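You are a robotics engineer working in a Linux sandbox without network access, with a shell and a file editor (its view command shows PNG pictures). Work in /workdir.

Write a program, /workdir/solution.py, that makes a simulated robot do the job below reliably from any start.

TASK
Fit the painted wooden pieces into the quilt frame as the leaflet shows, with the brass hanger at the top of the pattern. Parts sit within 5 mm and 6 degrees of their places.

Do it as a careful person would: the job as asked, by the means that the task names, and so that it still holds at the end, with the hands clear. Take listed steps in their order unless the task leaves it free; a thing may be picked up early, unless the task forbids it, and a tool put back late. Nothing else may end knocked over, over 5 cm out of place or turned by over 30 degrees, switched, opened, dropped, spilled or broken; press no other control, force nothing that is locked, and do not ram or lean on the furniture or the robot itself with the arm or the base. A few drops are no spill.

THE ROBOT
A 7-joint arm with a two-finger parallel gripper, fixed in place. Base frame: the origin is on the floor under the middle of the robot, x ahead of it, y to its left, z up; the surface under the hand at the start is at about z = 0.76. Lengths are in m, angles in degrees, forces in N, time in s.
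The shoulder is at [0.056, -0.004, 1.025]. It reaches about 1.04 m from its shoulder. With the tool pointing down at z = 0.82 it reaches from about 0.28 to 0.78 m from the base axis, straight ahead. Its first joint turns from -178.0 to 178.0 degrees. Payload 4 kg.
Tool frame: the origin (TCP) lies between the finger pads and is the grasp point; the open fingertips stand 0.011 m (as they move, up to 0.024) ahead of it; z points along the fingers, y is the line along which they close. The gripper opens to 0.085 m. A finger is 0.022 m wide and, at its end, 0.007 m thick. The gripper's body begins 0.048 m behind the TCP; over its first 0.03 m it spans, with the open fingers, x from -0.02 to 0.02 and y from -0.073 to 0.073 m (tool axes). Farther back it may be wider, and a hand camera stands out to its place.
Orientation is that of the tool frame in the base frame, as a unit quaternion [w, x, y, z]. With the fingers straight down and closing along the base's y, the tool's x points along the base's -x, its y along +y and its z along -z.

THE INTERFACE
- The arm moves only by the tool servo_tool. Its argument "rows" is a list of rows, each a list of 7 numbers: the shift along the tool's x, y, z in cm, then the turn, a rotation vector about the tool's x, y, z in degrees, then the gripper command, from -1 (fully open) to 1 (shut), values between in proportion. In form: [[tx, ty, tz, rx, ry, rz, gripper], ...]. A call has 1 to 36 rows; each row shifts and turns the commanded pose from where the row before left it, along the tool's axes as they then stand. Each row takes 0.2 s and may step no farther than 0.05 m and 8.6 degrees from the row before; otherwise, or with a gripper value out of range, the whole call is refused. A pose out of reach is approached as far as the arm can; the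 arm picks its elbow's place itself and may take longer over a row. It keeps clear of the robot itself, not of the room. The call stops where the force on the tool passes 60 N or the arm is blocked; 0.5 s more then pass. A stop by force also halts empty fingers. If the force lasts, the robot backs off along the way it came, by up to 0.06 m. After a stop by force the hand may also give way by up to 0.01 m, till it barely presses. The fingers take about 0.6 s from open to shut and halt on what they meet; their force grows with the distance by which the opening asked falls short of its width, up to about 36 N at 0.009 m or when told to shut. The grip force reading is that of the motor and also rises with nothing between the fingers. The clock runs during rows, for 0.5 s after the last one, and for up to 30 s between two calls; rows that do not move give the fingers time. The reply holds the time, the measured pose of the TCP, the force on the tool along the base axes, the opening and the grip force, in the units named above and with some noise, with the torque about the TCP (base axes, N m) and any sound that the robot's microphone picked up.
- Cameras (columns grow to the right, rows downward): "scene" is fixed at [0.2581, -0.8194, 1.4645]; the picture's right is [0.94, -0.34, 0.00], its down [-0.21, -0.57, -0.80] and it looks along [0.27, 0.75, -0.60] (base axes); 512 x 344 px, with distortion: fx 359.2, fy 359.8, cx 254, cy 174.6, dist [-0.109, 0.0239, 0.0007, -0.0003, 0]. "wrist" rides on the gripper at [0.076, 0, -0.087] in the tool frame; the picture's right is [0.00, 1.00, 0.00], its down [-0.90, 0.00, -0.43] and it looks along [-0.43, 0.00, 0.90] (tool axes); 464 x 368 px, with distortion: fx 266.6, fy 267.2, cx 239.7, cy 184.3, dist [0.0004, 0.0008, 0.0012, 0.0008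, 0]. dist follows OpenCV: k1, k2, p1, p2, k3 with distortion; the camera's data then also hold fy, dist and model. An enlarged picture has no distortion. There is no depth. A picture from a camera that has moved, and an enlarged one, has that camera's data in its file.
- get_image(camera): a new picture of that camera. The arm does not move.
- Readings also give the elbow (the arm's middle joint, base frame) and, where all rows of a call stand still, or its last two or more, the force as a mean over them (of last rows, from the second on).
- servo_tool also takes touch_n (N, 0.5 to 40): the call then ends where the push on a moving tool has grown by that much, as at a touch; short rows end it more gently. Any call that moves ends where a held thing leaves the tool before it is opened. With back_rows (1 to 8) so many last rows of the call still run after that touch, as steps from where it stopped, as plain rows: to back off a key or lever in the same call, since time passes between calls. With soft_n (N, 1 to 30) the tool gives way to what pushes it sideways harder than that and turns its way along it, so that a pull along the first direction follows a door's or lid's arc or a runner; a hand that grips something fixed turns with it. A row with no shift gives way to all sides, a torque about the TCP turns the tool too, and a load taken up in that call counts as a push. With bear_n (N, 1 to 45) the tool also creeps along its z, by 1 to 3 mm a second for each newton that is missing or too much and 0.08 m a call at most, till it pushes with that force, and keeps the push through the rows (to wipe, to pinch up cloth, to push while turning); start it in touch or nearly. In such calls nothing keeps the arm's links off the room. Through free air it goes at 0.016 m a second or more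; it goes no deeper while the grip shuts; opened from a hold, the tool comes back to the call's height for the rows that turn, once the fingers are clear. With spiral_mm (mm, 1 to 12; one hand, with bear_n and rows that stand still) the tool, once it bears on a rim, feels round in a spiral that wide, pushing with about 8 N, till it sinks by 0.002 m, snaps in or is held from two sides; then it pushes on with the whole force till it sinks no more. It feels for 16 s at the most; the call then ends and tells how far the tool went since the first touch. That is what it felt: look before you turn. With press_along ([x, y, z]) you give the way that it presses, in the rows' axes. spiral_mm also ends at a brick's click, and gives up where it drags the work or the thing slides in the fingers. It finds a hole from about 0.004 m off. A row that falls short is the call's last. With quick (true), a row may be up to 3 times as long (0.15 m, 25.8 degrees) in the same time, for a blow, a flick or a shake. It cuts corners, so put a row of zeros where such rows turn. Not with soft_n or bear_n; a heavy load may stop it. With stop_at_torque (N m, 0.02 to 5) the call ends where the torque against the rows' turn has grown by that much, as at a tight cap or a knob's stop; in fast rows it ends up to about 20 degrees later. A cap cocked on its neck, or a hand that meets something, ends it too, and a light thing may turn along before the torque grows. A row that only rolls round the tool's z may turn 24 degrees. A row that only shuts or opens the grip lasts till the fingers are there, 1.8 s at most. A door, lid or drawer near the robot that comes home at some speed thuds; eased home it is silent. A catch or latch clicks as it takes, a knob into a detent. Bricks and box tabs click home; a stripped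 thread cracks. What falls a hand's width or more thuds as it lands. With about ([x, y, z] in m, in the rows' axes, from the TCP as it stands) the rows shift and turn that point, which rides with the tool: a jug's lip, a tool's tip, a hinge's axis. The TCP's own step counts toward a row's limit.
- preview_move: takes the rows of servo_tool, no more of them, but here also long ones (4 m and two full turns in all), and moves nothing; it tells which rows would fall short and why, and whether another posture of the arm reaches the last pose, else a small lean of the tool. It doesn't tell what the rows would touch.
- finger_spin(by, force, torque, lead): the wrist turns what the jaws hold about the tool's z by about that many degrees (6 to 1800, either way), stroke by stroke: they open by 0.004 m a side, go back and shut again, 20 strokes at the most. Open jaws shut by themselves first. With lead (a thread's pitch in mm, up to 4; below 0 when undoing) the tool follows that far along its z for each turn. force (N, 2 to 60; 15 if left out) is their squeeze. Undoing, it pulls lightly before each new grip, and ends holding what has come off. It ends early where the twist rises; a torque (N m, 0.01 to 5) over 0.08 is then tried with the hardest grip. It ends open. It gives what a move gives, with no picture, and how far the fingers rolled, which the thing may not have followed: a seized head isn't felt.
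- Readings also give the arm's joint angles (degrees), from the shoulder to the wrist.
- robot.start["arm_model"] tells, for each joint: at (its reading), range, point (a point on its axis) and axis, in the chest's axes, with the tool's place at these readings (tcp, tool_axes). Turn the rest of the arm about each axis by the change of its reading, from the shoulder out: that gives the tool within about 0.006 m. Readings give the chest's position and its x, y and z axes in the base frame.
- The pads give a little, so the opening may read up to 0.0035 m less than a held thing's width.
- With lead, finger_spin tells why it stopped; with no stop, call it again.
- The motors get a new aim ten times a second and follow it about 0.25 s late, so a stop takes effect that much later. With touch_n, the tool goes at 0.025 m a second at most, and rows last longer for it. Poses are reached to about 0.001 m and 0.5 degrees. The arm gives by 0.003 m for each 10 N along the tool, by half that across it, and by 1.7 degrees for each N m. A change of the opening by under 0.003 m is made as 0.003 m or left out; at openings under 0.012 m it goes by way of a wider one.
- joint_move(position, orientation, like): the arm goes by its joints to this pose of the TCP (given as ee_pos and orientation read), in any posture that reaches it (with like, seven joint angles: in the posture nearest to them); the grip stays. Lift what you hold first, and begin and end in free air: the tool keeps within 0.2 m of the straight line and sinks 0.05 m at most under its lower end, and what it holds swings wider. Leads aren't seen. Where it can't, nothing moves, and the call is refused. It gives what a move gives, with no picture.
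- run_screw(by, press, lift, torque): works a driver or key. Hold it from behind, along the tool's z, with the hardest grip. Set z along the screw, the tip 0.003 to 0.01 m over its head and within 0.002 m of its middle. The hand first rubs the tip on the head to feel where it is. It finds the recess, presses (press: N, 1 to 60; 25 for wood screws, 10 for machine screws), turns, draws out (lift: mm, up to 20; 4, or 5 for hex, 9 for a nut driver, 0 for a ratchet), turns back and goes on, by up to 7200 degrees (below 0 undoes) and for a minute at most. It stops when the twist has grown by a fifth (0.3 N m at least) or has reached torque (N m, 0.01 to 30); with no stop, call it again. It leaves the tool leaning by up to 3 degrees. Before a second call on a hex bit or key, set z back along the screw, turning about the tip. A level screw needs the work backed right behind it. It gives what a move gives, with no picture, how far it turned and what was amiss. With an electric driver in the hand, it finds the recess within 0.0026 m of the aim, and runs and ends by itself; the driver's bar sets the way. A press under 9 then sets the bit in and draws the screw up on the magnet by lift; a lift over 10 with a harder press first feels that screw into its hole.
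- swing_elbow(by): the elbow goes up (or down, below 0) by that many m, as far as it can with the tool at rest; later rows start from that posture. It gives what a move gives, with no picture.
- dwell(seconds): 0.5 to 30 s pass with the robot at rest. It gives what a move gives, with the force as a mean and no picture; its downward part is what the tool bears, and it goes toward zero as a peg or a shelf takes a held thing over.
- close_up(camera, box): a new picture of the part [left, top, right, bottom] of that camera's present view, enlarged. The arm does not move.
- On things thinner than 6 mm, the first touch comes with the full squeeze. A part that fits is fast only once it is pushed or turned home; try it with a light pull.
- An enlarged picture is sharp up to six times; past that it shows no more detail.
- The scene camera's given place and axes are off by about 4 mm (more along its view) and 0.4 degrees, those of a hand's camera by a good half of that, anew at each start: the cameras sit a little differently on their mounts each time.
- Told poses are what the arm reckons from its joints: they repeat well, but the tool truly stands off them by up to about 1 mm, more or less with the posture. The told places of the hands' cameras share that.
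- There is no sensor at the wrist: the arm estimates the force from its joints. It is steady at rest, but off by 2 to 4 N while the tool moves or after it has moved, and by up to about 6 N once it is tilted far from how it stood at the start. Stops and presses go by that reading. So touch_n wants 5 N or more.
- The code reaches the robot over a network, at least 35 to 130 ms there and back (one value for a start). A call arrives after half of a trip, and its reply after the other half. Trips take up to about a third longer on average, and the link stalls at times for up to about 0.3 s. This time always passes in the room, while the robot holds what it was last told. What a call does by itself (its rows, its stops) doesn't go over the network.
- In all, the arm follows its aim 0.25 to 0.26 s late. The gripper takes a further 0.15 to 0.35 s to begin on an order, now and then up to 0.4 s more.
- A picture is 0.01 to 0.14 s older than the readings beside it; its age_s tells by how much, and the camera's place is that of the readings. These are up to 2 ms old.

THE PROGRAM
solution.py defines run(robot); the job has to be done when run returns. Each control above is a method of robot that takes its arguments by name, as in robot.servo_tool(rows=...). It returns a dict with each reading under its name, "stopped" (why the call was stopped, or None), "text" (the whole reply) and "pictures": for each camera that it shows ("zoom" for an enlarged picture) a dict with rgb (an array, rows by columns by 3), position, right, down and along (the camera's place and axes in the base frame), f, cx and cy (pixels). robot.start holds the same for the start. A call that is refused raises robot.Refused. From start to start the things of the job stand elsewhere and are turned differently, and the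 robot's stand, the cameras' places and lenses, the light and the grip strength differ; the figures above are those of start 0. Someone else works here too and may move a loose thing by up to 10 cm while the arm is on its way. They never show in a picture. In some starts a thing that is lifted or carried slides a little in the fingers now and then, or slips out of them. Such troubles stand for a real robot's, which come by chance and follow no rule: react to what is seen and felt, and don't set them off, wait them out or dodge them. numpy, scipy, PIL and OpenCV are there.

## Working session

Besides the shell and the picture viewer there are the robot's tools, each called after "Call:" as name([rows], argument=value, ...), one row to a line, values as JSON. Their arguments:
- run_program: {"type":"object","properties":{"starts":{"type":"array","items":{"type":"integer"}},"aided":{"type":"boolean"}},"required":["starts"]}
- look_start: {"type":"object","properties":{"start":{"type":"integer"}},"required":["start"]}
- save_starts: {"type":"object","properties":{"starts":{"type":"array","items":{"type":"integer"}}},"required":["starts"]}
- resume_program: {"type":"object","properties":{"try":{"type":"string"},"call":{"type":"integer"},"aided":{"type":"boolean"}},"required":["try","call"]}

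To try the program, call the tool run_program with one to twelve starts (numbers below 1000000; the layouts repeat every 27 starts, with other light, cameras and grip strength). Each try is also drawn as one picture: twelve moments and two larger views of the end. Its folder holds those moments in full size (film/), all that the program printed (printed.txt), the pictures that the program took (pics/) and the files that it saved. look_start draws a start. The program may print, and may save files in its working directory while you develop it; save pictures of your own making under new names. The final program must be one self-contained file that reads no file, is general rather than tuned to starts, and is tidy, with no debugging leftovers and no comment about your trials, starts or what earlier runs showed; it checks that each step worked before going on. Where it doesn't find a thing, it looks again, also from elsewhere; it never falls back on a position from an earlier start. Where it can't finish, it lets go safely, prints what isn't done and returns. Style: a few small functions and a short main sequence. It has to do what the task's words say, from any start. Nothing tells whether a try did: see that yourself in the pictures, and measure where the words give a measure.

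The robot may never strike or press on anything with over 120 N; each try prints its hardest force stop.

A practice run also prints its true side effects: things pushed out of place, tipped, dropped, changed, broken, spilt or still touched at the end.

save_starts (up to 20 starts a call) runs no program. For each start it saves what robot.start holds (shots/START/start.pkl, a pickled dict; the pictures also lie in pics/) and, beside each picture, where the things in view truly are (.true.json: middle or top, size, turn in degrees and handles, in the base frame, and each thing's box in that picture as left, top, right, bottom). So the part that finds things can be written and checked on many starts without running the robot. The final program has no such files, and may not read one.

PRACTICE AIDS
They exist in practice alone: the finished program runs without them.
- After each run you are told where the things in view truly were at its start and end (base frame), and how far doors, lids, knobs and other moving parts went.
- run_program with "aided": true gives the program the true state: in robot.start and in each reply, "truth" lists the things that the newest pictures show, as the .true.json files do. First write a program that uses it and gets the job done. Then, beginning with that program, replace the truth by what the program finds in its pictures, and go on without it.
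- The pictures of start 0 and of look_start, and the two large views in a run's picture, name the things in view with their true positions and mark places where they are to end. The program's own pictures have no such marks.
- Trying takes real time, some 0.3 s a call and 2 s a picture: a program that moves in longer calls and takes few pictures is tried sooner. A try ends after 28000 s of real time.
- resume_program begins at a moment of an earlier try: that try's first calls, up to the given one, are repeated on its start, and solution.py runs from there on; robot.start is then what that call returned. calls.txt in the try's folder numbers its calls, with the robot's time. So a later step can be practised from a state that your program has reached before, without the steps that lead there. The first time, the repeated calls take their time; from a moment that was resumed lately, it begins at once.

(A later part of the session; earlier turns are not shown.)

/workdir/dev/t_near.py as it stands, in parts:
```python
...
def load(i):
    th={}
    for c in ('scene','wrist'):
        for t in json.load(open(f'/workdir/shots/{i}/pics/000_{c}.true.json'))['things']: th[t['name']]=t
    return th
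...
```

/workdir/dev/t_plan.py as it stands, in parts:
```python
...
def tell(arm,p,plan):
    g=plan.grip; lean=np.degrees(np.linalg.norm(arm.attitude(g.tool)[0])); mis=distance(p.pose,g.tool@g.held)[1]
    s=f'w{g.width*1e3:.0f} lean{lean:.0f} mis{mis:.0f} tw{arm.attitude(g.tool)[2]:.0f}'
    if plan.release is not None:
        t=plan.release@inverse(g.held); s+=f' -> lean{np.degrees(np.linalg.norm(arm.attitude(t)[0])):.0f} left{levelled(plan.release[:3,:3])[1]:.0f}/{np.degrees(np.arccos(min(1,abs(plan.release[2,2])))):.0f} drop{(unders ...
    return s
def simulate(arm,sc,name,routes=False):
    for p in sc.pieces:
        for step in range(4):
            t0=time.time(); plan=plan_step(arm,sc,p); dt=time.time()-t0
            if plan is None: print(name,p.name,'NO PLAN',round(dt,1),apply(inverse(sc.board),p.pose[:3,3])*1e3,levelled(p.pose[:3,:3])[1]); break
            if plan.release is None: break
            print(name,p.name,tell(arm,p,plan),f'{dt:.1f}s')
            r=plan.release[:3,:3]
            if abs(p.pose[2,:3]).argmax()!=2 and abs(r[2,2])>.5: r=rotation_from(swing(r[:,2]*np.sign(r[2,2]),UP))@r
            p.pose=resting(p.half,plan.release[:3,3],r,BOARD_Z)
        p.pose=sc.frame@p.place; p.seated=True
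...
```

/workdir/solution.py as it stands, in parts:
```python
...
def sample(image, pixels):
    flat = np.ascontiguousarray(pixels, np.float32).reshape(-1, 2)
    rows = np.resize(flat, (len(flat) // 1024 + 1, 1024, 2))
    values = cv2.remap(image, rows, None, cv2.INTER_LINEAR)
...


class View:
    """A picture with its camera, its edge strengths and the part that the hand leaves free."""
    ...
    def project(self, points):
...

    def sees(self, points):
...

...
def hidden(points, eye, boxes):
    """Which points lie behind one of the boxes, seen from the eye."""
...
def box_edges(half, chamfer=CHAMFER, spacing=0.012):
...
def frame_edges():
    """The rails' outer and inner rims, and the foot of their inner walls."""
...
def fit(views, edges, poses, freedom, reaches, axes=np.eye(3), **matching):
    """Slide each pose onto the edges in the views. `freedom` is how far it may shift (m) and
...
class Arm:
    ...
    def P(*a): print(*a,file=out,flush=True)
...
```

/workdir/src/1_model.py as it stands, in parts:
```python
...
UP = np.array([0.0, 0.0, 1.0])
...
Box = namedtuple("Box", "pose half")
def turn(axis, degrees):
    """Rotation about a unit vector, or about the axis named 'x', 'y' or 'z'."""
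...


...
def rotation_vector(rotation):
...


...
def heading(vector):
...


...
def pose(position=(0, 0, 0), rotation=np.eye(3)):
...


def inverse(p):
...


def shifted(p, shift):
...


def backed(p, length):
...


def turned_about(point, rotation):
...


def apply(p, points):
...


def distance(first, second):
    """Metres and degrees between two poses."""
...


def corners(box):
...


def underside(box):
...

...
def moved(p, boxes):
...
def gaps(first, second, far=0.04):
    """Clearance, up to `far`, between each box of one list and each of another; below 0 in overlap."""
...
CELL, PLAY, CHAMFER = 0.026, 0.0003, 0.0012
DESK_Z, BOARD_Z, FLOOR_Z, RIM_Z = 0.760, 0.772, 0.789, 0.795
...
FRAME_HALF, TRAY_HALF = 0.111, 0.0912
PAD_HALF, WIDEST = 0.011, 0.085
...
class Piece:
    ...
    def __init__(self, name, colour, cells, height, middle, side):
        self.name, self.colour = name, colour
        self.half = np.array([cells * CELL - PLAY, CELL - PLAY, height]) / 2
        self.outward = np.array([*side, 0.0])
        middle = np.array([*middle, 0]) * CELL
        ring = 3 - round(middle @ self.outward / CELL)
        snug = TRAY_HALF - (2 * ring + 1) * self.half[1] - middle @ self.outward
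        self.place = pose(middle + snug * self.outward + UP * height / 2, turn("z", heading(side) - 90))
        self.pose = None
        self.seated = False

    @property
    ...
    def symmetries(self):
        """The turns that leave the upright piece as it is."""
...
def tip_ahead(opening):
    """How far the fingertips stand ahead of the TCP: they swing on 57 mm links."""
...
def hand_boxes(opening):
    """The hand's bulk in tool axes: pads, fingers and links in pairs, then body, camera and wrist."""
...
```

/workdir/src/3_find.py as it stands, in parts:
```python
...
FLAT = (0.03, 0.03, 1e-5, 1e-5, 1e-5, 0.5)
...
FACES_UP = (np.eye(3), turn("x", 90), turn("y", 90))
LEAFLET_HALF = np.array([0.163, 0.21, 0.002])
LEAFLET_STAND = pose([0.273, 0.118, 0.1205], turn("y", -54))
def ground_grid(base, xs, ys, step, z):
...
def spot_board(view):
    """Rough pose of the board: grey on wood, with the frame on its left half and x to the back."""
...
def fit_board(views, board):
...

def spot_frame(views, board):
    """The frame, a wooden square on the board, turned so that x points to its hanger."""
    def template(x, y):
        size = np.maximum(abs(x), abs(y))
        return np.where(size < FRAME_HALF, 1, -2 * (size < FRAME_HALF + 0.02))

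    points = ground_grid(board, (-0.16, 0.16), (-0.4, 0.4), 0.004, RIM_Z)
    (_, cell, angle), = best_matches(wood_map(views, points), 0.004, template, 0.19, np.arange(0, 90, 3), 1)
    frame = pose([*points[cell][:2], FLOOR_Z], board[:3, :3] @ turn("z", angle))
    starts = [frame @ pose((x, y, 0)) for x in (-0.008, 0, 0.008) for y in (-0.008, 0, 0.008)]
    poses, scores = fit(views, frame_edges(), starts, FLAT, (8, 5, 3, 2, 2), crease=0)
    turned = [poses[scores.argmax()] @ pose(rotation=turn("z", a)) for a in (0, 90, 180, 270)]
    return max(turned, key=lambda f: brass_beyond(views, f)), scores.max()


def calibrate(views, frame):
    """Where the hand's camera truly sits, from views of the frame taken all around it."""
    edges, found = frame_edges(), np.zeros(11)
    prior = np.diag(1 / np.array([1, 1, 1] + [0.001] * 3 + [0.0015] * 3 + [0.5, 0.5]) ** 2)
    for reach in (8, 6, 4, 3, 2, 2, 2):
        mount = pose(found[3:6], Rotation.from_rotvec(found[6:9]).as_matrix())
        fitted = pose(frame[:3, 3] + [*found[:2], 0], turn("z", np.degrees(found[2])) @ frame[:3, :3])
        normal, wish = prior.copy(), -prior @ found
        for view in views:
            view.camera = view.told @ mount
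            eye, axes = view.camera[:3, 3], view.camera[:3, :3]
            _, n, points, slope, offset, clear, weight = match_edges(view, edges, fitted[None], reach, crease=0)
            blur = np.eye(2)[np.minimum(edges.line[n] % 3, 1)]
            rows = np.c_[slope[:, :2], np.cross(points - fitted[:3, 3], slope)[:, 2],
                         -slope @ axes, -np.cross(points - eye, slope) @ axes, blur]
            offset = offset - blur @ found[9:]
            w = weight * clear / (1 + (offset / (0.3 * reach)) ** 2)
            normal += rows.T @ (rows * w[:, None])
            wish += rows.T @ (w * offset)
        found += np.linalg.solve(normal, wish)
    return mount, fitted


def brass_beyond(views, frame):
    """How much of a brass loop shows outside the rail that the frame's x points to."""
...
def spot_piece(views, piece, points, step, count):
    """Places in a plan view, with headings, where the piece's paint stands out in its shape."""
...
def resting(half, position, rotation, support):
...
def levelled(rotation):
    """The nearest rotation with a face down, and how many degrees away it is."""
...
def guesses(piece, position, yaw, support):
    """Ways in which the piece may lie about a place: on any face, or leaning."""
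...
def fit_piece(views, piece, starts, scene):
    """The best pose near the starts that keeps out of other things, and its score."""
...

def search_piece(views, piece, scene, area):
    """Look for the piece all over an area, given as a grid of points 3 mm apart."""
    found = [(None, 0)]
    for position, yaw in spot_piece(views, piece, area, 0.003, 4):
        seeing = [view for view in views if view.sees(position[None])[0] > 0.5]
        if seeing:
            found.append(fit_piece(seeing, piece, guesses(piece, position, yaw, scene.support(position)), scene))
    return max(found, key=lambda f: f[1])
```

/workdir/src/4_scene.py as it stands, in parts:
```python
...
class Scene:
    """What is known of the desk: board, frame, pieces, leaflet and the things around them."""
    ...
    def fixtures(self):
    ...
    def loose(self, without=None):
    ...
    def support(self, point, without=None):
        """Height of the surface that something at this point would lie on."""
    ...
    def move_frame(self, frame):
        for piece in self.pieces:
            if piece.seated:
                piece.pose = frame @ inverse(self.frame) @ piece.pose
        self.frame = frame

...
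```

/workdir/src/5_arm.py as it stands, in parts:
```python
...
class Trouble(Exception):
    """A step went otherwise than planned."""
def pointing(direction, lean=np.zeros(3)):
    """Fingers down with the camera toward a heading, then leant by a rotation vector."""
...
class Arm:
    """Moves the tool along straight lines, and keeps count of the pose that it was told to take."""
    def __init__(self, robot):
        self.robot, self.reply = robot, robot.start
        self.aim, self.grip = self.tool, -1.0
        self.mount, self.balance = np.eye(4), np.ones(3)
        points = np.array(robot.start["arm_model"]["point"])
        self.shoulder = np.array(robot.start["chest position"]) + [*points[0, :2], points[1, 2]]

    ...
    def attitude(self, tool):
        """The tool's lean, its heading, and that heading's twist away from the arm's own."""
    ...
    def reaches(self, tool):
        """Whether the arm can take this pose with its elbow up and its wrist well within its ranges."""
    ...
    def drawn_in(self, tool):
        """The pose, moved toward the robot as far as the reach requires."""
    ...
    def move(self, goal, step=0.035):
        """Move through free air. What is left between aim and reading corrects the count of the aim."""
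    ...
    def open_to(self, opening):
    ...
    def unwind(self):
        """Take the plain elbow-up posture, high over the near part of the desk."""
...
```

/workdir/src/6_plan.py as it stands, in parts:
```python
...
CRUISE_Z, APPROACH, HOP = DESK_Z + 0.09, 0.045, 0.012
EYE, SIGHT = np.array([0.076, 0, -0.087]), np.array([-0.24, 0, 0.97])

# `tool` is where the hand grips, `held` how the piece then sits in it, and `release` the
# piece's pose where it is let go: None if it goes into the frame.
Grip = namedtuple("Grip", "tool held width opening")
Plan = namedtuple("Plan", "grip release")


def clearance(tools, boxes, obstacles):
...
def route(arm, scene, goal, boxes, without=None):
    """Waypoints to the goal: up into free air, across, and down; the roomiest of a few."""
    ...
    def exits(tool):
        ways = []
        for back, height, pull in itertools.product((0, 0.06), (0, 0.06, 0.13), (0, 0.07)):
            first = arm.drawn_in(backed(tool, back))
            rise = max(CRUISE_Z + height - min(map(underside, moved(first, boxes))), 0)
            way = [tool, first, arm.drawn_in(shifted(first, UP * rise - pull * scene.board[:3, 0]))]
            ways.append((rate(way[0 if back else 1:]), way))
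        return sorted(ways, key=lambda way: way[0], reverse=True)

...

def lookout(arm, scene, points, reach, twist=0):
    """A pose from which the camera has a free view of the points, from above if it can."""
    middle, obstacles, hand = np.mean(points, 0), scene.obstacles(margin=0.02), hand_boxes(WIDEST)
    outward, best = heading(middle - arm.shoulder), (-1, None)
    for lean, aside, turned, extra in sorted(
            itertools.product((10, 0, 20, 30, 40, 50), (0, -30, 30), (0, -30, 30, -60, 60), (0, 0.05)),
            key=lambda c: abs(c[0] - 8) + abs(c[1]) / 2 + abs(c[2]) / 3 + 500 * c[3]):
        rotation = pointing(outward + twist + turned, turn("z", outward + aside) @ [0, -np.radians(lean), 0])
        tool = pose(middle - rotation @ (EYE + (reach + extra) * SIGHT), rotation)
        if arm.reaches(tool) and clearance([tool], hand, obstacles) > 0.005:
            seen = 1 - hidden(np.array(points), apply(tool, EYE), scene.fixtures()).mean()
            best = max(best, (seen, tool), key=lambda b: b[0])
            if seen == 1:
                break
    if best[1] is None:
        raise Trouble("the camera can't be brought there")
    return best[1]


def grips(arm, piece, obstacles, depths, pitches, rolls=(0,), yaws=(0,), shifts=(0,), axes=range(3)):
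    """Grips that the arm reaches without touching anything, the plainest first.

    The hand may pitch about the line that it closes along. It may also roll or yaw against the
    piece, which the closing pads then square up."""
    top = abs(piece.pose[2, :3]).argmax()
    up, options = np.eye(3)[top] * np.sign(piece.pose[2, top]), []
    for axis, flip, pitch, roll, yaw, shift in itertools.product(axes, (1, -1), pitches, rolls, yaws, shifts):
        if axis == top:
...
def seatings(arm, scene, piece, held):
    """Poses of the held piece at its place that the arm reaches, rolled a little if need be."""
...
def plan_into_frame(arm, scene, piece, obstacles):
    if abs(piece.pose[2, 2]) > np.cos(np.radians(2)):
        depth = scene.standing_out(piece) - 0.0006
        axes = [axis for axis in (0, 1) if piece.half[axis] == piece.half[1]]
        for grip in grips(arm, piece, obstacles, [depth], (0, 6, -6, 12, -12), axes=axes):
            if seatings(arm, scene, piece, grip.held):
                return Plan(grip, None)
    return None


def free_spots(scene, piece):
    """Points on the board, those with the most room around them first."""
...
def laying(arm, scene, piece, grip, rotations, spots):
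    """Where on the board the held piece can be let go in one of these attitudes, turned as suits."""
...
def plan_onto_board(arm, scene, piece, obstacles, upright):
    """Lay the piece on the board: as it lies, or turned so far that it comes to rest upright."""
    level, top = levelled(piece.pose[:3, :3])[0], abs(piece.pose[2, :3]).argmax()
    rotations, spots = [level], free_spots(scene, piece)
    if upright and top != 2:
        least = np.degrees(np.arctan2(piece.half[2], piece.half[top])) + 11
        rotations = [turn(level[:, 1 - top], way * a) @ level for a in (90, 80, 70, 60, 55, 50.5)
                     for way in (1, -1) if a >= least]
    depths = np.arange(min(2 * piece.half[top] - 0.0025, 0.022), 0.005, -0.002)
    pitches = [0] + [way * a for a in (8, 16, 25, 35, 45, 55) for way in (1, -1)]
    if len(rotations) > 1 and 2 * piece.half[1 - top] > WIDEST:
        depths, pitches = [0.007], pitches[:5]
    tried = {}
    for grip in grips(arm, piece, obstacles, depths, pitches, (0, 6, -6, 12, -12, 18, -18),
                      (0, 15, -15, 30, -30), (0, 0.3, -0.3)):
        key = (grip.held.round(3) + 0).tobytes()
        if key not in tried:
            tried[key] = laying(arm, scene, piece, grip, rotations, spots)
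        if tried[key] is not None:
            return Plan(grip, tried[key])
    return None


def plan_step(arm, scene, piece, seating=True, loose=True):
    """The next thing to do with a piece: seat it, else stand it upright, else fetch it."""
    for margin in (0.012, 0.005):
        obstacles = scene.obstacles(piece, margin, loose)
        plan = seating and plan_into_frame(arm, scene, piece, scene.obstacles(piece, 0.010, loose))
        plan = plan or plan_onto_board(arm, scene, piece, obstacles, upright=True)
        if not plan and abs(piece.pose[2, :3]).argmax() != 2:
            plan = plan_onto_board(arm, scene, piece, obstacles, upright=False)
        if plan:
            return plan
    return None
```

```bash
cd /workdir
python3 - <<'E'
s=open('src/6_plan.py').read()
s=s.replace('''# `tool` is where the hand grips, `held` how the piece then sits in it, and `release` the
# piece's pose where it is let go: None if it goes into the frame.
Grip = namedtuple("Grip", "tool held width opening")
Plan = namedtuple("Plan", "grip release")
''','''# `tool` is where the hand grips and `held` how the piece then sits in it. A plan's action is
# "seat", "lay" or "drag"; the latter two leave the piece at the pose `end`.
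Grip = namedtuple("Grip", "tool held width opening")
Plan = namedtuple("Plan", "action grip end")
''')
s=s.replace("return Plan(grip, None)",'return Plan("seat", grip, None)').replace("return Plan(grip, tried[key])",'return Plan("lay", grip, tried[key])')
s=s.replace('''            first = arm.drawn_in(backed(tool, back))
''','''            first = arm.drawn_in(backed(tool, back)) if back else tool
''')
a=s.index('def lookout('); b=s.index('def grips(')
s=s[:a]+'''def lookout(arm, scene, points, reach, side=0, twist=0):
    """A pose from which the camera has a free view of the points, leaning to one side if it can."""
    middle, obstacles, hand = np.mean(points, 0), scene.obstacles(margin=0.02), hand_boxes(WIDEST)
    outward, best = heading(middle - arm.shoulder), (-1, None)
    for lean, aside, turned, extra in sorted(
            itertools.product((10, 0, 20, 30, 40, 50), (0, -12, 12, -24, 24), (0, -30, 30, -60, 60), (0, 0.05)),
            key=lambda c: abs(c[0] - 8) + 2 * abs(c[1]) + abs(c[2]) / 3 + 500 * c[3]):
        rotation = pointing(outward + twist + turned, turn("z", outward) @ np.radians([side + aside, -lean, 0]))
        tool = pose(middle - rotation @ (EYE + (reach + extra) * SIGHT), rotation)
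        if arm.reaches(tool) and clearance([tool], hand, obstacles) > 0.005:
            seen = 1 - hidden(np.array(points), apply(tool, EYE), scene.fixtures()).mean()
            best = max(best, (seen, tool), key=lambda b: b[0])
            if seen == 1:
                break
    if best[1] is None:
        raise Trouble("the camera can't be brought there")
    return best[1]


'''+s[b:]
a=s.index('def plan_step(')
s=s[:a]+'''def plan_drag(arm, scene, piece, obstacles):
    """Press on a piece that can't be gripped where it is, and slide it toward open room."""
    outward, solids = heading(piece.pose[:3, 3] - arm.shoulder), scene.solids(piece)
    hand, top = hand_boxes(0), np.array([*piece.pose[:2, 3], corners(piece.box)[:, 2].max()])

    def merit(shift):
        column = Box(shifted(piece.pose, shift + UP * 0.05), piece.half + abs(piece.pose[2, :3]) * 0.05)
        beyond_reach = max(np.linalg.norm((column.pose[:3, 3] - arm.shoulder)[:2]) - 0.7, 0)
        elbow_room = gaps([Box(shifted(piece.pose, shift), piece.half)], solids[2:], far=0.025).min()
        return gaps([column], scene.fixtures(), far=0.08).min() - beyond_reach + 1.5 * elbow_room

    shifts = [turn("z", outward + a) @ [d, 0, 0] for a in range(90, 271, 15) for d in (0.015, 0.03, 0.045)]
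    shifts = [s for s in shifts if merit(s) > merit(0 * s) - 0.01 and gaps(
        [Box(shifted(piece.pose, s * t + UP * 0.003), piece.half) for t in (0.3, 0.6, 1)], solids).min() > 0]
    for shift, lean, aside, twist in itertools.product(
            sorted(shifts, key=merit, reverse=True)[:4], (0, 15, 30, 45, 55), (0, 30, -30, 60, -60),
            (0, 45, -45, 90, -90, 130, -130)):
        rotation = pointing(outward + twist, turn("z", outward + aside) @ np.radians([0, -lean, 0]))
        tips = np.vstack([corners(box) for box in moved(pose(rotation=rotation), hand[:2])])
        tool = pose(top - tips[tips[:, 2] < tips[:, 2].min() + 0.002].mean(0), rotation)
        way = [backed(tool, APPROACH), shifted(tool, UP * HOP), tool, shifted(tool, shift),
               backed(shifted(tool, shift), APPROACH)]
        if all(map(arm.reaches, way)) and clearance(way, hand, obstacles) >= 0:
            return Plan("drag", Grip(tool, inverse(tool) @ piece.pose, 0, 0), shifted(piece.pose, shift))
    return None


def plan_step(arm, scene, piece, seating=True, loose=True):
    """The next thing to do with a piece: seat it, else stand it upright, else fetch or drag it."""
    plan = seating and plan_into_frame(arm, scene, piece, scene.obstacles(piece, 0.010, loose))
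    for margin in (0.012, 0.005):
        obstacles = scene.obstacles(piece, margin, loose)
        plan = plan or plan_onto_board(arm, scene, piece, obstacles, upright=True)
        if not plan and abs(piece.pose[2, :3]).argmax() != 2:
            plan = plan_onto_board(arm, scene, piece, obstacles, upright=False)
    return plan or None


def in_the_way(arm, scene, piece):
    """The loose piece, if any, that keeps the hand from gripping this one."""
    plan, others = plan_step(arm, scene, piece, loose=False), scene.loose(piece)
    if plan and others:
        way = [backed(plan.grip.tool, d) for d in (0, APPROACH / 2, APPROACH)]
        return min(others, key=lambda other: clearance(way, hand_boxes(plan.grip.opening), [other.box]))
    return None


'''
open('src/6_plan.py','w').write(s)

s=open('src/3_find.py').read()
s=s.replace('''def spot_frame(views, board):''','''def white_balance(views, board):
    """The camera's colour cast, from the grey of the board."""
    points = ground_grid(board, (-0.13, 0.13), (-0.36, 0.03), 0.006, BOARD_Z)
    colours = np.vstack([sample(view.rgb, view.project(points))[view.sees(points) > 0.99] for view in views])
    colours = (colours + 1.0) / (colours + 1.0).mean(1, keepdims=True)
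    return np.median(colours[np.ptp(colours, axis=1) < 0.45], 0) / BOARD_GREY


def fit_leaflet(views, board):
    starts = [board @ pose((x, y, 0)) @ LEAFLET_STAND for x in (-0.012, 0, 0.012) for y in (-0.015, 0, 0.015)]
    poses, scores = fit(views, box_edges(LEAFLET_HALF, 0), starts, FLAT, (10, 6, 4, 3, 2), crease=0)
    return poses[scores.argmax()]


def spot_frame(views, board):''')
s=s.replace('''LEAFLET_HALF = ''','''BOARD_GREY = np.array([0.97, 1.01, 1.02])
LEAFLET_HALF = ''',1)
s=s.replace("    return mount, fitted\n","    return mount\n")
a=s.index('def search_piece(')
s=s[:a]+'''def refit_piece(views, piece, scene):
    """Fit the piece about its last known pose, however it may have come to lie there."""
    middle = piece.pose[:3, 3]
    length = piece.pose[:3, 0] if abs(piece.pose[2, 0]) < 0.7 else piece.pose[:3, 1]
    return fit_piece(views, piece, [piece.pose] + guesses(piece, middle, heading(length), scene.support(middle, piece)),
                     scene)


def search_piece(views, piece, scene, area):
    """Poses at which the piece may lie in an area, a grid of points 3 mm apart; the best first."""
    found = []
    for position, yaw in spot_piece(views, piece, area, 0.003, 5):
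        seeing = [view for view in views if view.sees(position[None])[0] > 0.5]
        if seeing and gaps([Box(pose(position), np.zeros(3))], scene.fixtures()).min() > 0:
            starts = guesses(piece, position, yaw, scene.support(position, piece))
            found.append(fit_piece(seeing, piece, starts, scene))
    return sorted(found, key=lambda f: -f[1])


def fit_frame(views, scene, load=()):
    """The frame's pose near its last known one, and its score."""
    starts = [scene.frame @ pose((x, y, 0)) for x in (0, -0.003, 0.003) for y in (0, -0.003, 0.003)]
    blockers = [p.box for p in scene.pieces if p.seated] + list(load)
    poses, scores = fit(views, frame_edges(), starts, FLAT, (5, 3, 2, 2, 2), crease=0, blockers=blockers)
    return poses[scores.argmax()], scores.max()


def fit_held(view, piece, tool, held):
    """How the piece sits in the fingers; it can only have slid and turned between the pads."""
    pads = UP * tip_ahead(CELL)
    starts = [tool @ pose((x, 0, z)) @ turned_about(pads, turn("y", a)) @ held
              for x in (0, -0.006, 0.006) for z in (0, 0.004) for a in (0, -8, 8)]
    poses, scores = fit([view], box_edges(piece.half, spacing=0.005), starts, (0.01, 0.0005, 0.01, 0.005, 0.2, 0.005),
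                        (8, 5, 3, 2, 2), axes=tool[:3, :3], colour=piece.colour)
    scores[0] *= 1.1
    return inverse(tool) @ poses[scores.argmax()], scores.max()


'''
open('src/3_find.py','w').write(s)
E
cat > src/7_act.py <<'E'
# ---------------------------------------------------------------- looking

FAINT, FOUND, SURE = 0.15, 0.3, 0.5


def travel(arm, scene, goal):
    piece, held = arm.load or (None, None)
    boxes = hand_boxes(arm.opening) + ([Box(held, piece.half)] if piece else [])
    for waypoint in route(arm, scene, goal, boxes, piece):
        arm.move(waypoint)


def look_at(arm, scene, points, reach, **slant):
    travel(arm, scene, lookout(arm, scene, points, reach, **slant))
    arm.open_to(WIDEST)
    return arm.view()


def look_over_desk(arm, scene, side=0):
    columns = (-0.36, -0.12, 0.12, 0.36)
    spots = [(-0.11, y) for y in columns] + [(0.10, y) for y in columns[::-1]]
    return [look_at(arm, scene, [apply(scene.board, [x, y, 0])], 0.34, side=side) for x, y in spots]


def find_frame(arm, scene, views):
    """Find the frame in these views, look at it from three sides, and calibrate the camera on it."""
    frame, score = spot_frame(views, scene.board)
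    if score < FAINT:
        raise Trouble("the frame isn't to be seen")
    scene.move_frame(frame)
    close = [look_at(arm, scene, [frame[:3, 3]], 0.27, twist=twist) for twist in (85, 0, -85)]
    arm.mount = calibrate(close, frame)
    for view in views + close:
        view.camera = view.told @ arm.mount
    scene.move_frame(max(((fit_frame(close, scene)[0] @ pose(rotation=turn("z", a))) for a in (0, 90, 180, 270)),
                         key=lambda f: brass_beyond(close, f)))


def find_pieces(views, scene):
    """Give each loose piece the best of its matches that no other piece has a better claim to."""
    area = ground_grid(scene.board, (-0.33, 0.28), (-0.58, 0.58), 0.003, BOARD_Z + 0.01)
    wanted = [piece for piece in scene.pieces if not piece.seated]
    for piece in wanted:
        piece.pose = None
    matches = [(score, piece, p) for piece in wanted for p, score in search_piece(views, piece, scene, area)]
    for piece in wanted:
        piece.matches = [p for score, owner, p in matches if owner is piece and score > FAINT / 2]
    for score, piece, p in sorted(matches, key=lambda m: -m[0]):
        if piece.pose is None and score > FAINT and gaps([Box(p, piece.half)], scene.solids()).min() > -0.006:
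            piece.pose = p


def survey(arm, scene, side=0):
    views = look_over_desk(arm, scene, side)
    scene.board = fit_board(views, scene.board)
    arm.balance = white_balance(views, scene.board)
    for view in views:
        view.balance = arm.balance
    find_frame(arm, scene, views)
    scene.board = fit_board(views, scene.board)
    scene.leaflet = fit_leaflet(views, scene.board)
    find_pieces(views, scene)


def look_closely(arm, scene, piece):
    """Two views of where the piece is thought to be; None unless it is found there or nearby."""
    for _ in range(3):
        views = [look_at(arm, scene, corners(piece.box), 0.22, side=side) for side in (-16, 16)]
        found, score = refit_piece(views, piece, scene)
        if score < SURE:
            area = ground_grid(pose(piece.pose[:3, 3]), (-0.2, 0.2), (-0.2, 0.2), 0.003, BOARD_Z + 0.01)
            found, score = max([(found, score)] + search_piece(views, piece, scene, area), key=lambda f: f[1])
        if score < FAINT:
            break
        shift, piece.pose = distance(piece.pose, found)[0], found
        if shift < 0.03:
            return views if score > FOUND else None
    return None


def locate(arm, scene, piece):
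    """Find the piece where it was last seen, or else where a new survey suggests."""
    for side in (None, 14, -14):
        if side:
            survey(arm, scene, side)
        for guess in [p for p in [piece.pose, *piece.matches[:3]] if p is not None]:
            piece.pose = guess
            views = look_closely(arm, scene, piece)
            if views:
                piece.matches = []
                return views
        piece.pose = None
    raise Trouble("it isn't to be seen")


def misfit(scene, piece, found):
    """How far the worst corner of the piece is from its place in the frame."""
    home = corners(Box(scene.frame @ piece.place, piece.half))
    return min(np.linalg.norm(corners(Box(found @ s, piece.half)) - home, axis=1).max() for s in piece.symmetries())


def look_at_frame(arm, scene, rotation):
    """A view of the whole frame with the hand turned as given; the frame's pose is brought up to date."""
    rotation = pointing(heading(rotation[:, 0]))
    travel(arm, scene, arm.drawn_in(pose(scene.frame[:3, 3] + rotation @ [0.025, 0, -0.118], rotation)))
    view, (piece, held) = arm.view(), arm.load or (None, None)
    frame, score = fit_frame([view], scene, [Box(arm.tool @ held, piece.half)] if piece else [])
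    if score < FOUND:
        raise Trouble("the frame isn't where it was")
    scene.move_frame(frame)
    return view


def is_home(views, scene, piece):
    """Whether the piece is seen lying in its place. If so, it counts as seated from now on."""
    found, score = refit_piece(views, piece, scene)
    piece.seated = score > FAINT and misfit(scene, piece, found) < 0.0035
    piece.pose = scene.frame @ piece.place if piece.seated else found
    return piece.seated


# ---------------------------------------------------------------- handling

def approach(arm, scene, piece, grip, views):
    """Bring the hand before the piece and look once more. Gives the grip's pose as now seen."""
    start = backed(grip.tool, APPROACH)
    travel(arm, scene, backed(grip.tool, APPROACH))
    arm.open_to(grip.opening)
    view = arm.view()
    alone, score = fit_piece([view], piece, [piece.pose], scene)
    found, _ = fit_piece(views + [view], piece, [piece.pose], scene)
    if score < FAINT or distance(alone, piece.pose)[0] > 0.006 or distance(found, piece.pose)[1] > 6:
        raise Trouble("it no longer lies where it was seen")
    tool, piece.pose = found @ inverse(piece.pose) @ grip.tool, found
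    arm.move(backed(tool, APPROACH * 0.7))
    return tool


def pick_up(arm, scene, piece, grip, views):
    arm.open_to(grip.opening)
    tool = approach(arm, scene, piece, grip, views)
    if arm.feel(tool, 9, 0.005) and distance(arm.tool, tool)[0] > 0.002:
        raise Trouble("the fingers met something on the way down")
    held = pose((inverse(arm.tool) @ tool)[:3, 3] * [1, 0, 1]) @ grip.held
    arm.open_to(0)
    if abs(arm.opening - grip.width) > 0.003:
        arm.open_to(grip.opening)
        raise Trouble("the fingers didn't close on its faces")
    arm.load = piece, held
    arm.move(shifted(arm.aim, UP * HOP), 0.004)


def let_go(arm, leave):
    piece, held = arm.load
    piece.pose, arm.load = arm.tool @ held, None
    arm.open_to(arm.opening + 0.008)
    arm.feel(shifted(arm.aim, leave * 0.3), 15, 0.005)
    arm.move(shifted(arm.aim, leave * 0.7), 0.015)


def lay_down(arm, scene, grip, end):
    piece, tool = arm.load[0], end @ inverse(grip.held)
    travel(arm, scene, shifted(tool, UP * APPROACH))
    arm.move(shifted(tool, UP * 0.015), 0.015)
    arm.feel(tool, 8)
    let_go(arm, -APPROACH * tool[:3, 2])
    piece.pose = resting(piece.half, piece.pose[:3, 3], levelled(piece.pose[:3, :3])[0], BOARD_Z)


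def drag(arm, scene, piece, grip, end, views):
    shift = end[:3, 3] - piece.pose[:3, 3]
    arm.open_to(0)
    tool = approach(arm, scene, piece, grip, views)
    arm.feel(shifted(tool, UP * 0.004), 8, 0.005)
    arm.feel(shifted(tool, -UP * 0.002), 8, 0.001)
    arm.feel(shifted(tool, shift - UP * 0.002), 15)
    piece.pose = shifted(piece.pose, (arm.tool - tool)[:3, 3] * [1, 1, 0])
    arm.feel(shifted(arm.aim, UP * 0.008), 15)
    arm.move(backed(arm.aim, APPROACH), 0.015)


def way_in(arm, scene, piece, seat, attempt):
    """The piece's poses from over its place to home: one end dips in and is slid up to the wall
    there, the other end follows, and the piece is slid outward against its neighbour."""
    def end(way):
        wall = scene.wall(piece, apply(piece.place, [way * (piece.half[0] + CELL / 3), 0, 0]))
        nearness = -np.linalg.norm(apply(seat, [way * 0.01, 0, 0]) - arm.shoulder)
        return wall, nearness * (-1) ** attempt, way

    (low, _, _), (high, _, lead) = sorted(map(end, (1, -1)))
    nose = piece.half * [lead, 0, -1]
    beyond = TRAY_HALF - abs(apply(piece.place, nose) @ piece.place[:3, 0])
    slack = beyond - round(beyond / CELL) * (CELL - PLAY)
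    tilt = np.degrees(max(0.006 - high + low, 0) / (2 * piece.half[0]))
    back, flush, tilt = (-0.0025, slack + 0.0006, tilt) if tilt < 5 else (0, 0, 0)
    inward, snug = (-0.0025, 0.0008) if piece.outward.any() else (0, 0)
    steps = [(back, inward, high + 0.006, tilt), (back, inward, high - 0.0045, tilt),
             (flush, inward, high - 0.0045, tilt), (flush, inward, high - 0.005, 0),
             (0.8 * flush, inward, 0.0003, 0), (0.7 * flush, snug, 0.0003, 0)]
    return [seat @ pose((lead * x, y, z)) @ turned_about(nose, turn("y", lead * a)) for x, y, z, a in steps]


def lower_into_place(arm, poses):
    """Take the tool through the poses by feel. If the piece catches on the way, lift it out again."""
    arm.move(shifted(poses[0], UP * 0.006))
    arm.move(poses[0], 0.006)
    for tool in poses[1:]:
        arm.feel(tool, 14, 0.002)
        if arm.tool[2, 3] - tool[2, 3] > 0.0022:
            arm.feel(shifted(arm.aim, UP * (poses[0][2, 3] - arm.aim[2, 3])), 25, 0.005)
            return False
    return True


def seat_piece(arm, scene, piece):
    """Put the held piece into its place, and tell whether it is then seen there."""
    for attempt in range(3):
        options = seatings(arm, scene, piece, arm.load[1])
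        if not options:
            raise Trouble("its place can't be reached with this grip")
        view = look_at_frame(arm, scene, (options[0][0] @ inverse(options[0][1]))[:3, :3])
        held, score = fit_held(view, piece, arm.tool, options[0][1])
        arm.load = piece, held
        if score < FAINT or distance(held, options[0][1])[1] > 10:
            raise Trouble("it has slid in the fingers")
        seat = scene.frame @ inverse(scene.frame) @ options[0][0]
        options = seatings(arm, scene, piece, held)
        if not options:
            raise Trouble("its place can't be reached with this grip")
        seat, held = options[0]
        if lower_into_place(arm, [p @ inverse(held) for p in way_in(arm, scene, piece, seat, attempt)]):
            let_go(arm, UP * 0.035)
            return is_home([look_at_frame(arm, scene, arm.aim[:3, :3])], scene, piece)
    raise Trouble("it keeps catching at its place")


def recover(arm, scene):
    """Get the hand empty and into free air after trouble."""
    if arm.load and arm.opening < 0.008:
        piece, held = arm.load
        fallen, arm.load = arm.tool @ held, None
        piece.pose = resting(piece.half, fallen[:3, 3], levelled(fallen[:3, :3])[0], scene.support(fallen[:3, 3]))
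    if arm.load:
        piece, held = arm.load
        grip = Grip(arm.tool, held, arm.opening, arm.opening)
        end = laying(arm, scene, piece, grip, [levelled((arm.tool @ held)[:3, :3])[0]], free_spots(scene, piece))
        if end is not None:
            lay_down(arm, scene, grip, end)
        else:
            arm.feel(shifted(arm.aim, UP * (DESK_Z - underside(Box(arm.tool @ held, piece.half)))), 8, 0.005)
            let_go(arm, UP * 0.035)
    elif min(map(underside, moved(arm.tool, hand_boxes(arm.opening)))) < CRUISE_Z - 0.02:
        arm.feel(arm.drawn_in(backed(arm.aim, APPROACH)), 20, 0.005)


E
cat > src/8_main.py <<'E'
# ---------------------------------------------------------------- the job

def carry_out(arm, scene, piece, plan, views):
    if plan.action == "drag":
        return drag(arm, scene, piece, plan.grip, plan.end, views)
    pick_up(arm, scene, piece, plan.grip, views)
    return seat_piece(arm, scene, piece) if plan.action == "seat" else lay_down(arm, scene, plan.grip, plan.end)


def advance(arm, scene, piece, seating=True, depth=0):
    """Take the piece one step toward its place, or first move another that is in the way."""
    views = locate(arm, scene, piece)
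    if seating and misfit(scene, piece, piece.pose) < 0.0035 and is_home(views, scene, piece):
        return
    home = [Box(scene.frame @ piece.place @ pose(UP * 0.02), piece.half + 0.02)]
    other = next((p for p in scene.loose(piece) if seating and gaps(home, [p.box]).min() < 0), None)
    plan = None if other else plan_step(arm, scene, piece, seating)
    other = other or (None if plan or depth > 1 else in_the_way(arm, scene, piece))
    if other:
        return advance(arm, scene, other, False, depth + 1)
    plan = plan or plan_drag(arm, scene, piece, scene.obstacles(piece, 0.008))
    if not plan:
        raise Trouble("there is no room to grip it")
    carry_out(arm, scene, piece, plan, views)


def put_in(arm, scene, piece):
    troubles = 0
    for _ in range(14):
        try:
            advance(arm, scene, piece)
        except Trouble as trouble:
            print(f"{piece.name}: {trouble}")
            troubles += 1
            recover(arm, scene)
            if troubles % 2 == 0:
                survey(arm, scene)
        if piece.seated:
            return True
    return False


def run(robot):
    arm = Arm(robot)
    scene = Scene(spot_board(View(robot.start["pictures"]["scene"])))
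    arm.unwind()
    survey(arm, scene)
    for piece in scene.pieces:
        if not put_in(arm, scene, piece):
            break
    look_at(arm, scene, [scene.frame[:3, 3]], 0.34)
    missing = [piece.name for piece in scene.pieces if not piece.seated]
    print("Not in place: " + ", ".join(missing) if missing else "All pieces are in place.")
E
python3 - <<'E'
s=open('/workdir/src/5_arm.py').read()
s=s.replace("self.aim, self.grip = self.tool, -1.0","self.aim, self.grip, self.load = self.tool, -1.0, None")
open('/workdir/src/5_arm.py','w').write(s)
s=open('/workdir/src/1_model.py').read()
s=s.replace('''        self.pose = None
        self.seated = False
''','''        self.pose, self.matches, self.seated = None, [], False
''')
open('/workdir/src/1_model.py','w').write(s)
s=open('/workdir/src/4_scene.py').read()
s=s.replace('''            if piece.seated:
                piece.pose = frame @ inverse(self.frame) @ piece.pose
''','''            if piece.seated:
                piece.pose = frame @ piece.place
''')
open('/workdir/src/4_scene.py','w').write(s)
E
cat > dev/trace.py <<'E'


# ======== development tracer ========
import pickle as _pk, time as _tm, traceback as _tb, copy as _cp
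_S=dict(truth={},rec=[],n=0,t=0,npic=0)
def _P(*a): print(f"[{_S['n']:3d} {_S['t']:4.0f}s]",*a,file=_S['out'],flush=True)
class _Rec:
    def __init__(s,r):
        s._r=r; s.start=r.start; s.Refused=r.Refused
        for t in r.start.get('truth') or []: _S['truth'][t['name']]=t
    def __getattr__(s,n):
        def f(**k):
            r=getattr(s._r,n)(**k); _S['n']+=1; _S['t']=r.get('time_s',_S['t'])
            for t in r.get('truth') or []: _S['truth'][t['name']]=t
            q={a:b for a,b in r.items() if a!='pictures'}
            q['pictures']={c:{**p,'rgb':cv2.imencode('.png',p['rgb'])[1]} for c,p in (r.get('pictures') or {}).items()}
            _S['rec'].append((n,k,q))
            if r.get('stopped'): _P('   STOP',r['stopped'][:110],r.get('force'))
            if 'sound' in r.get('text','').lower(): _P('   SOUND',[l for l in r['text'].split('\n') if 'sound' in l.lower()])
            return r
        return f
def _err(p,P):
    t=_S['truth'].get(p.name)
    if P is None or t is None: return ''
    d=(P[:3,3]-t['centre'])*1e3; tl=np.degrees(np.arccos(min(1,abs(P[2,2])))); tt=min(t['tilt'],180-t['tilt'])
    per=90 if p.half[0]<.015 else 180; dy=(heading(P[:3,0])-t['yaw']+per/2)%per-per/2
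    return f"err{d.round(1)} yaw{dy:.1f} tilt {tl:.1f}/{tt}"+(' BAD' if abs(d).max()>3 or abs(tl-tt)>5 else '')
def _wrap(name,after):
    f=globals()[name]
    def g(*a,**k):
        t0=_tm.process_time(); r=f(*a,**k); m=after(r,*a,**k)
        if m: _P(m,f'({_tm.process_time()-t0:.1f}s)' if _tm.process_time()-t0>2 else '')
        return r
    globals()[name]=g
def _tell(arm,p,plan):
    if not plan: return f'PLAN {p.name}: none'
    g=plan.grip; s=f'PLAN {p.name}: {plan.action} w{g.width*1e3:.0f} lean{np.degrees(np.linalg.norm(arm.attitude(g.tool)[0])):.0f} mis{distance(p.pose,g.tool@g.held)[1]:.0f} tw{arm.attitude(g.tool)[2]:.0f}'
    if plan.action=='lay': s+=f' -> lean{np.degrees(np.linalg.norm(arm.attitude(plan.end@inverse(g.held))[0])):.0f} left{np.degrees(np.arccos(min(1,abs(plan.end[2,2])))):.0f}'
    if plan.action=='drag': s+=f' by {(plan.end-p.pose)[:3,3]*1e3}'
    return s
_wrap('plan_step',lambda r,arm,sc,p,*a,**k:_tell(arm,p,r))
_wrap('plan_drag',lambda r,arm,sc,p,*a,**k:_tell(arm,p,r))
_wrap('refit_piece',lambda r,v,p,sc:f'  refit {p.name} x{len(v)} {r[1]:.2f} {_err(p,r[0])} misfit {min(99,misfit(sc,p,r[0])*1e3):.1f}')
_wrap('search_piece',lambda r,v,p,sc,ar:(f'  search {p.name} '+' '.join(f'{s:.2f}' for _,s in r)+' '+(_err(p,r[0][0]) if r else '')))
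_wrap('fit_frame',lambda r,v,sc,*a:f'  frame {r[1]:.2f} moved {(inverse(sc.frame)@r[0])[:2,3]*1e3} {heading((inverse(sc.frame)@r[0])[:,0]):.2f}')
_wrap('fit_held',lambda r,v,p,tool,held:f'  held {r[1]:.2f} change {(r[0]-held)[:3,3]*1e3} {np.degrees(rotation_vector(r[0][:3,:3]@held[:3,:3].T))} {_err(p,tool@r[0])}')
_wrap('calibrate',lambda r,*a:f'  mount {r[:3,3]*1e3} {np.degrees(rotation_vector(r[:3,:3]))}')
_wrap('white_balance',lambda r,*a:f'  balance {(r*BOARD_GREY).round(3).tolist()}')
_wrap('fit_leaflet',lambda r,v,b:f"  leaflet {apply(inverse(b),r[:3,3])*1e3} err {(r[:3,3]-_S['truth'].get('leaflet',{'centre':r[:3,3]})['centre'])*1e3}")
_wrap('approach',lambda r,arm,sc,p,g,v:f'  approach corr {(r-g.tool)[:3,3]*1e3} {_err(p,p.pose)} j {np.round(arm.reply["joint angles"]).astype(int).tolist()}')
_wrap('find_pieces',lambda r,v,sc:'  unassigned/bad: '+str([p.name for p in sc.pieces if not p.seated and (p.pose is None or 'BAD' in _err(p,p.pose))]))
def _lower(arm,poses,f=lower_into_place):
    feel=arm.feel; notes=[]
    def g(t,*a):
        r=feel(t,*a); notes.append(f"{(inverse(t)@arm.tool)[:3,3].round(4)*1e3}F{np.linalg.norm(arm.reply['force']):.0f}"); return r
    arm.feel=g
    try: r=f(arm,poses)
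    finally: del arm.feel
    _P('  insert',r,*notes); return r
lower_into_place=_lower
_run=run
def run(robot):
    global print
    np.set_printoptions(precision=1,suppress=True,linewidth=200)
    _S['out']=open('out.txt','w'); import builtins
    def print(*a,**k):
        if k.get('file'): return builtins.print(*a,**k)
        _P('>>>',*a)
    try: _run(_Rec(robot))
    except Exception: _P('CRASH',_tb.format_exc())
    _pk.dump((robot.start,_S['rec']),open('rec.pkl','wb'))
E
cat > build.sh <<'E'
#!/bin/sh
cd /workdir
cat src/*.py > solution.py
[ "$1" = dev ] && cat dev/trace.py >> solution.py
python3 -m py_compile solution.py && wc -l solution.py
E
chmod +x build.sh && ./build.sh dev && sed -i 's/plan.release is not None/plan.action=="lay"/; s/plan.release is None/plan.action=="seat"/; s/plan.release/plan.end/g; s/plan=plan_step(arm,sc,p);/plan=plan_step(arm,sc,p) or plan_drag(arm,sc,p,sc.obstacles(p,.008));/' dev/t_plan.py && python3 - <<'E'
s=open('/workdir/dev/t_plan.py').read()
s=s.replace("            r=plan.end[:3,:3]\n","            r=plan.end[:3,:3]\n            if plan.action=='drag': print('    drag',(plan.end-p.pose)[:3,3]@sc.board[:3,:3]*1e3); p.pose=plan.end; continue\n")
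open('/workdir/dev/t_plan.py','w').write(s)
E
cd dev && time python3 t_plan.py 0 2 13 20
```

```text
1404 solution.py
0 short brown strip w26 lean14 mis12 tw-70 -> lean8 left0/0 drop0 1.6s
0 short blue strip w21 lean0 mis0 tw-61 -> lean55 left35/35 drop3 0.2s
0 red center block w26 lean45 mis30 tw-47 -> lean45 left0/0 drop0 2.5s
2 short brown strip w0 lean15 mis0 tw90 2.1s
    drag [-13.82  26.63   0.  ]
2 short brown strip w0 lean15 mis0 tw90 2.8s
    drag [ -0.07 -15.     0.  ]
2 short brown strip w0 lean15 mis0 tw90 2.6s
    drag [ 0.42 14.99  0.  ]
2 short brown strip w0 lean15 mis0 tw90 3.0s
    drag [ -0.07 -15.     0.  ]
2 long cream strip w26 lean16 mis0 tw-47 -> lean16 left0/0 drop0 0.5s
2 long yellow strip w52 lean16 mis0 tw-74 -> lean54 left20/20 drop0 0.9s
2 short yellow strip w26 lean45 mis16 tw59 -> lean45 left0/0 drop0 2.4s
13 short brown strip w26 lean28 mis12 tw-63 -> lean25 left0/0 drop0 1.9s
13 long teal strip w78 lean16 mis0 tw53 -> lean54 left20/20 drop0 0.7s
13 short teal strip w26 lean14 mis0 tw-70 -> lean0 left0/0 drop0 0.7s
13 short yellow strip w26 lean35 mis30 tw38 -> lean45 left10/10 drop0 1.6s
13 red center block w40 lean46 mis32 tw-59 -> lean45 left0/90 drop0 16.0s
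13 red center block w26 lean16 mis0 tw34 -> lean54 left20/20 drop0 1.0s
20 short brown strip w26 lean14 mis12 tw-71 -> lean8 left0/0 drop0 2.1s
20 long cream strip w26 lean8 mis0 tw-45 -> lean8 left0/0 drop0 0.5s
20 red center block NO PLAN 17.3 [ 190.59 -403.15    0.85] 2.1481161115735393e-19
real	1m3.060s
user	0m56.356s
sys	0m0.191s
```

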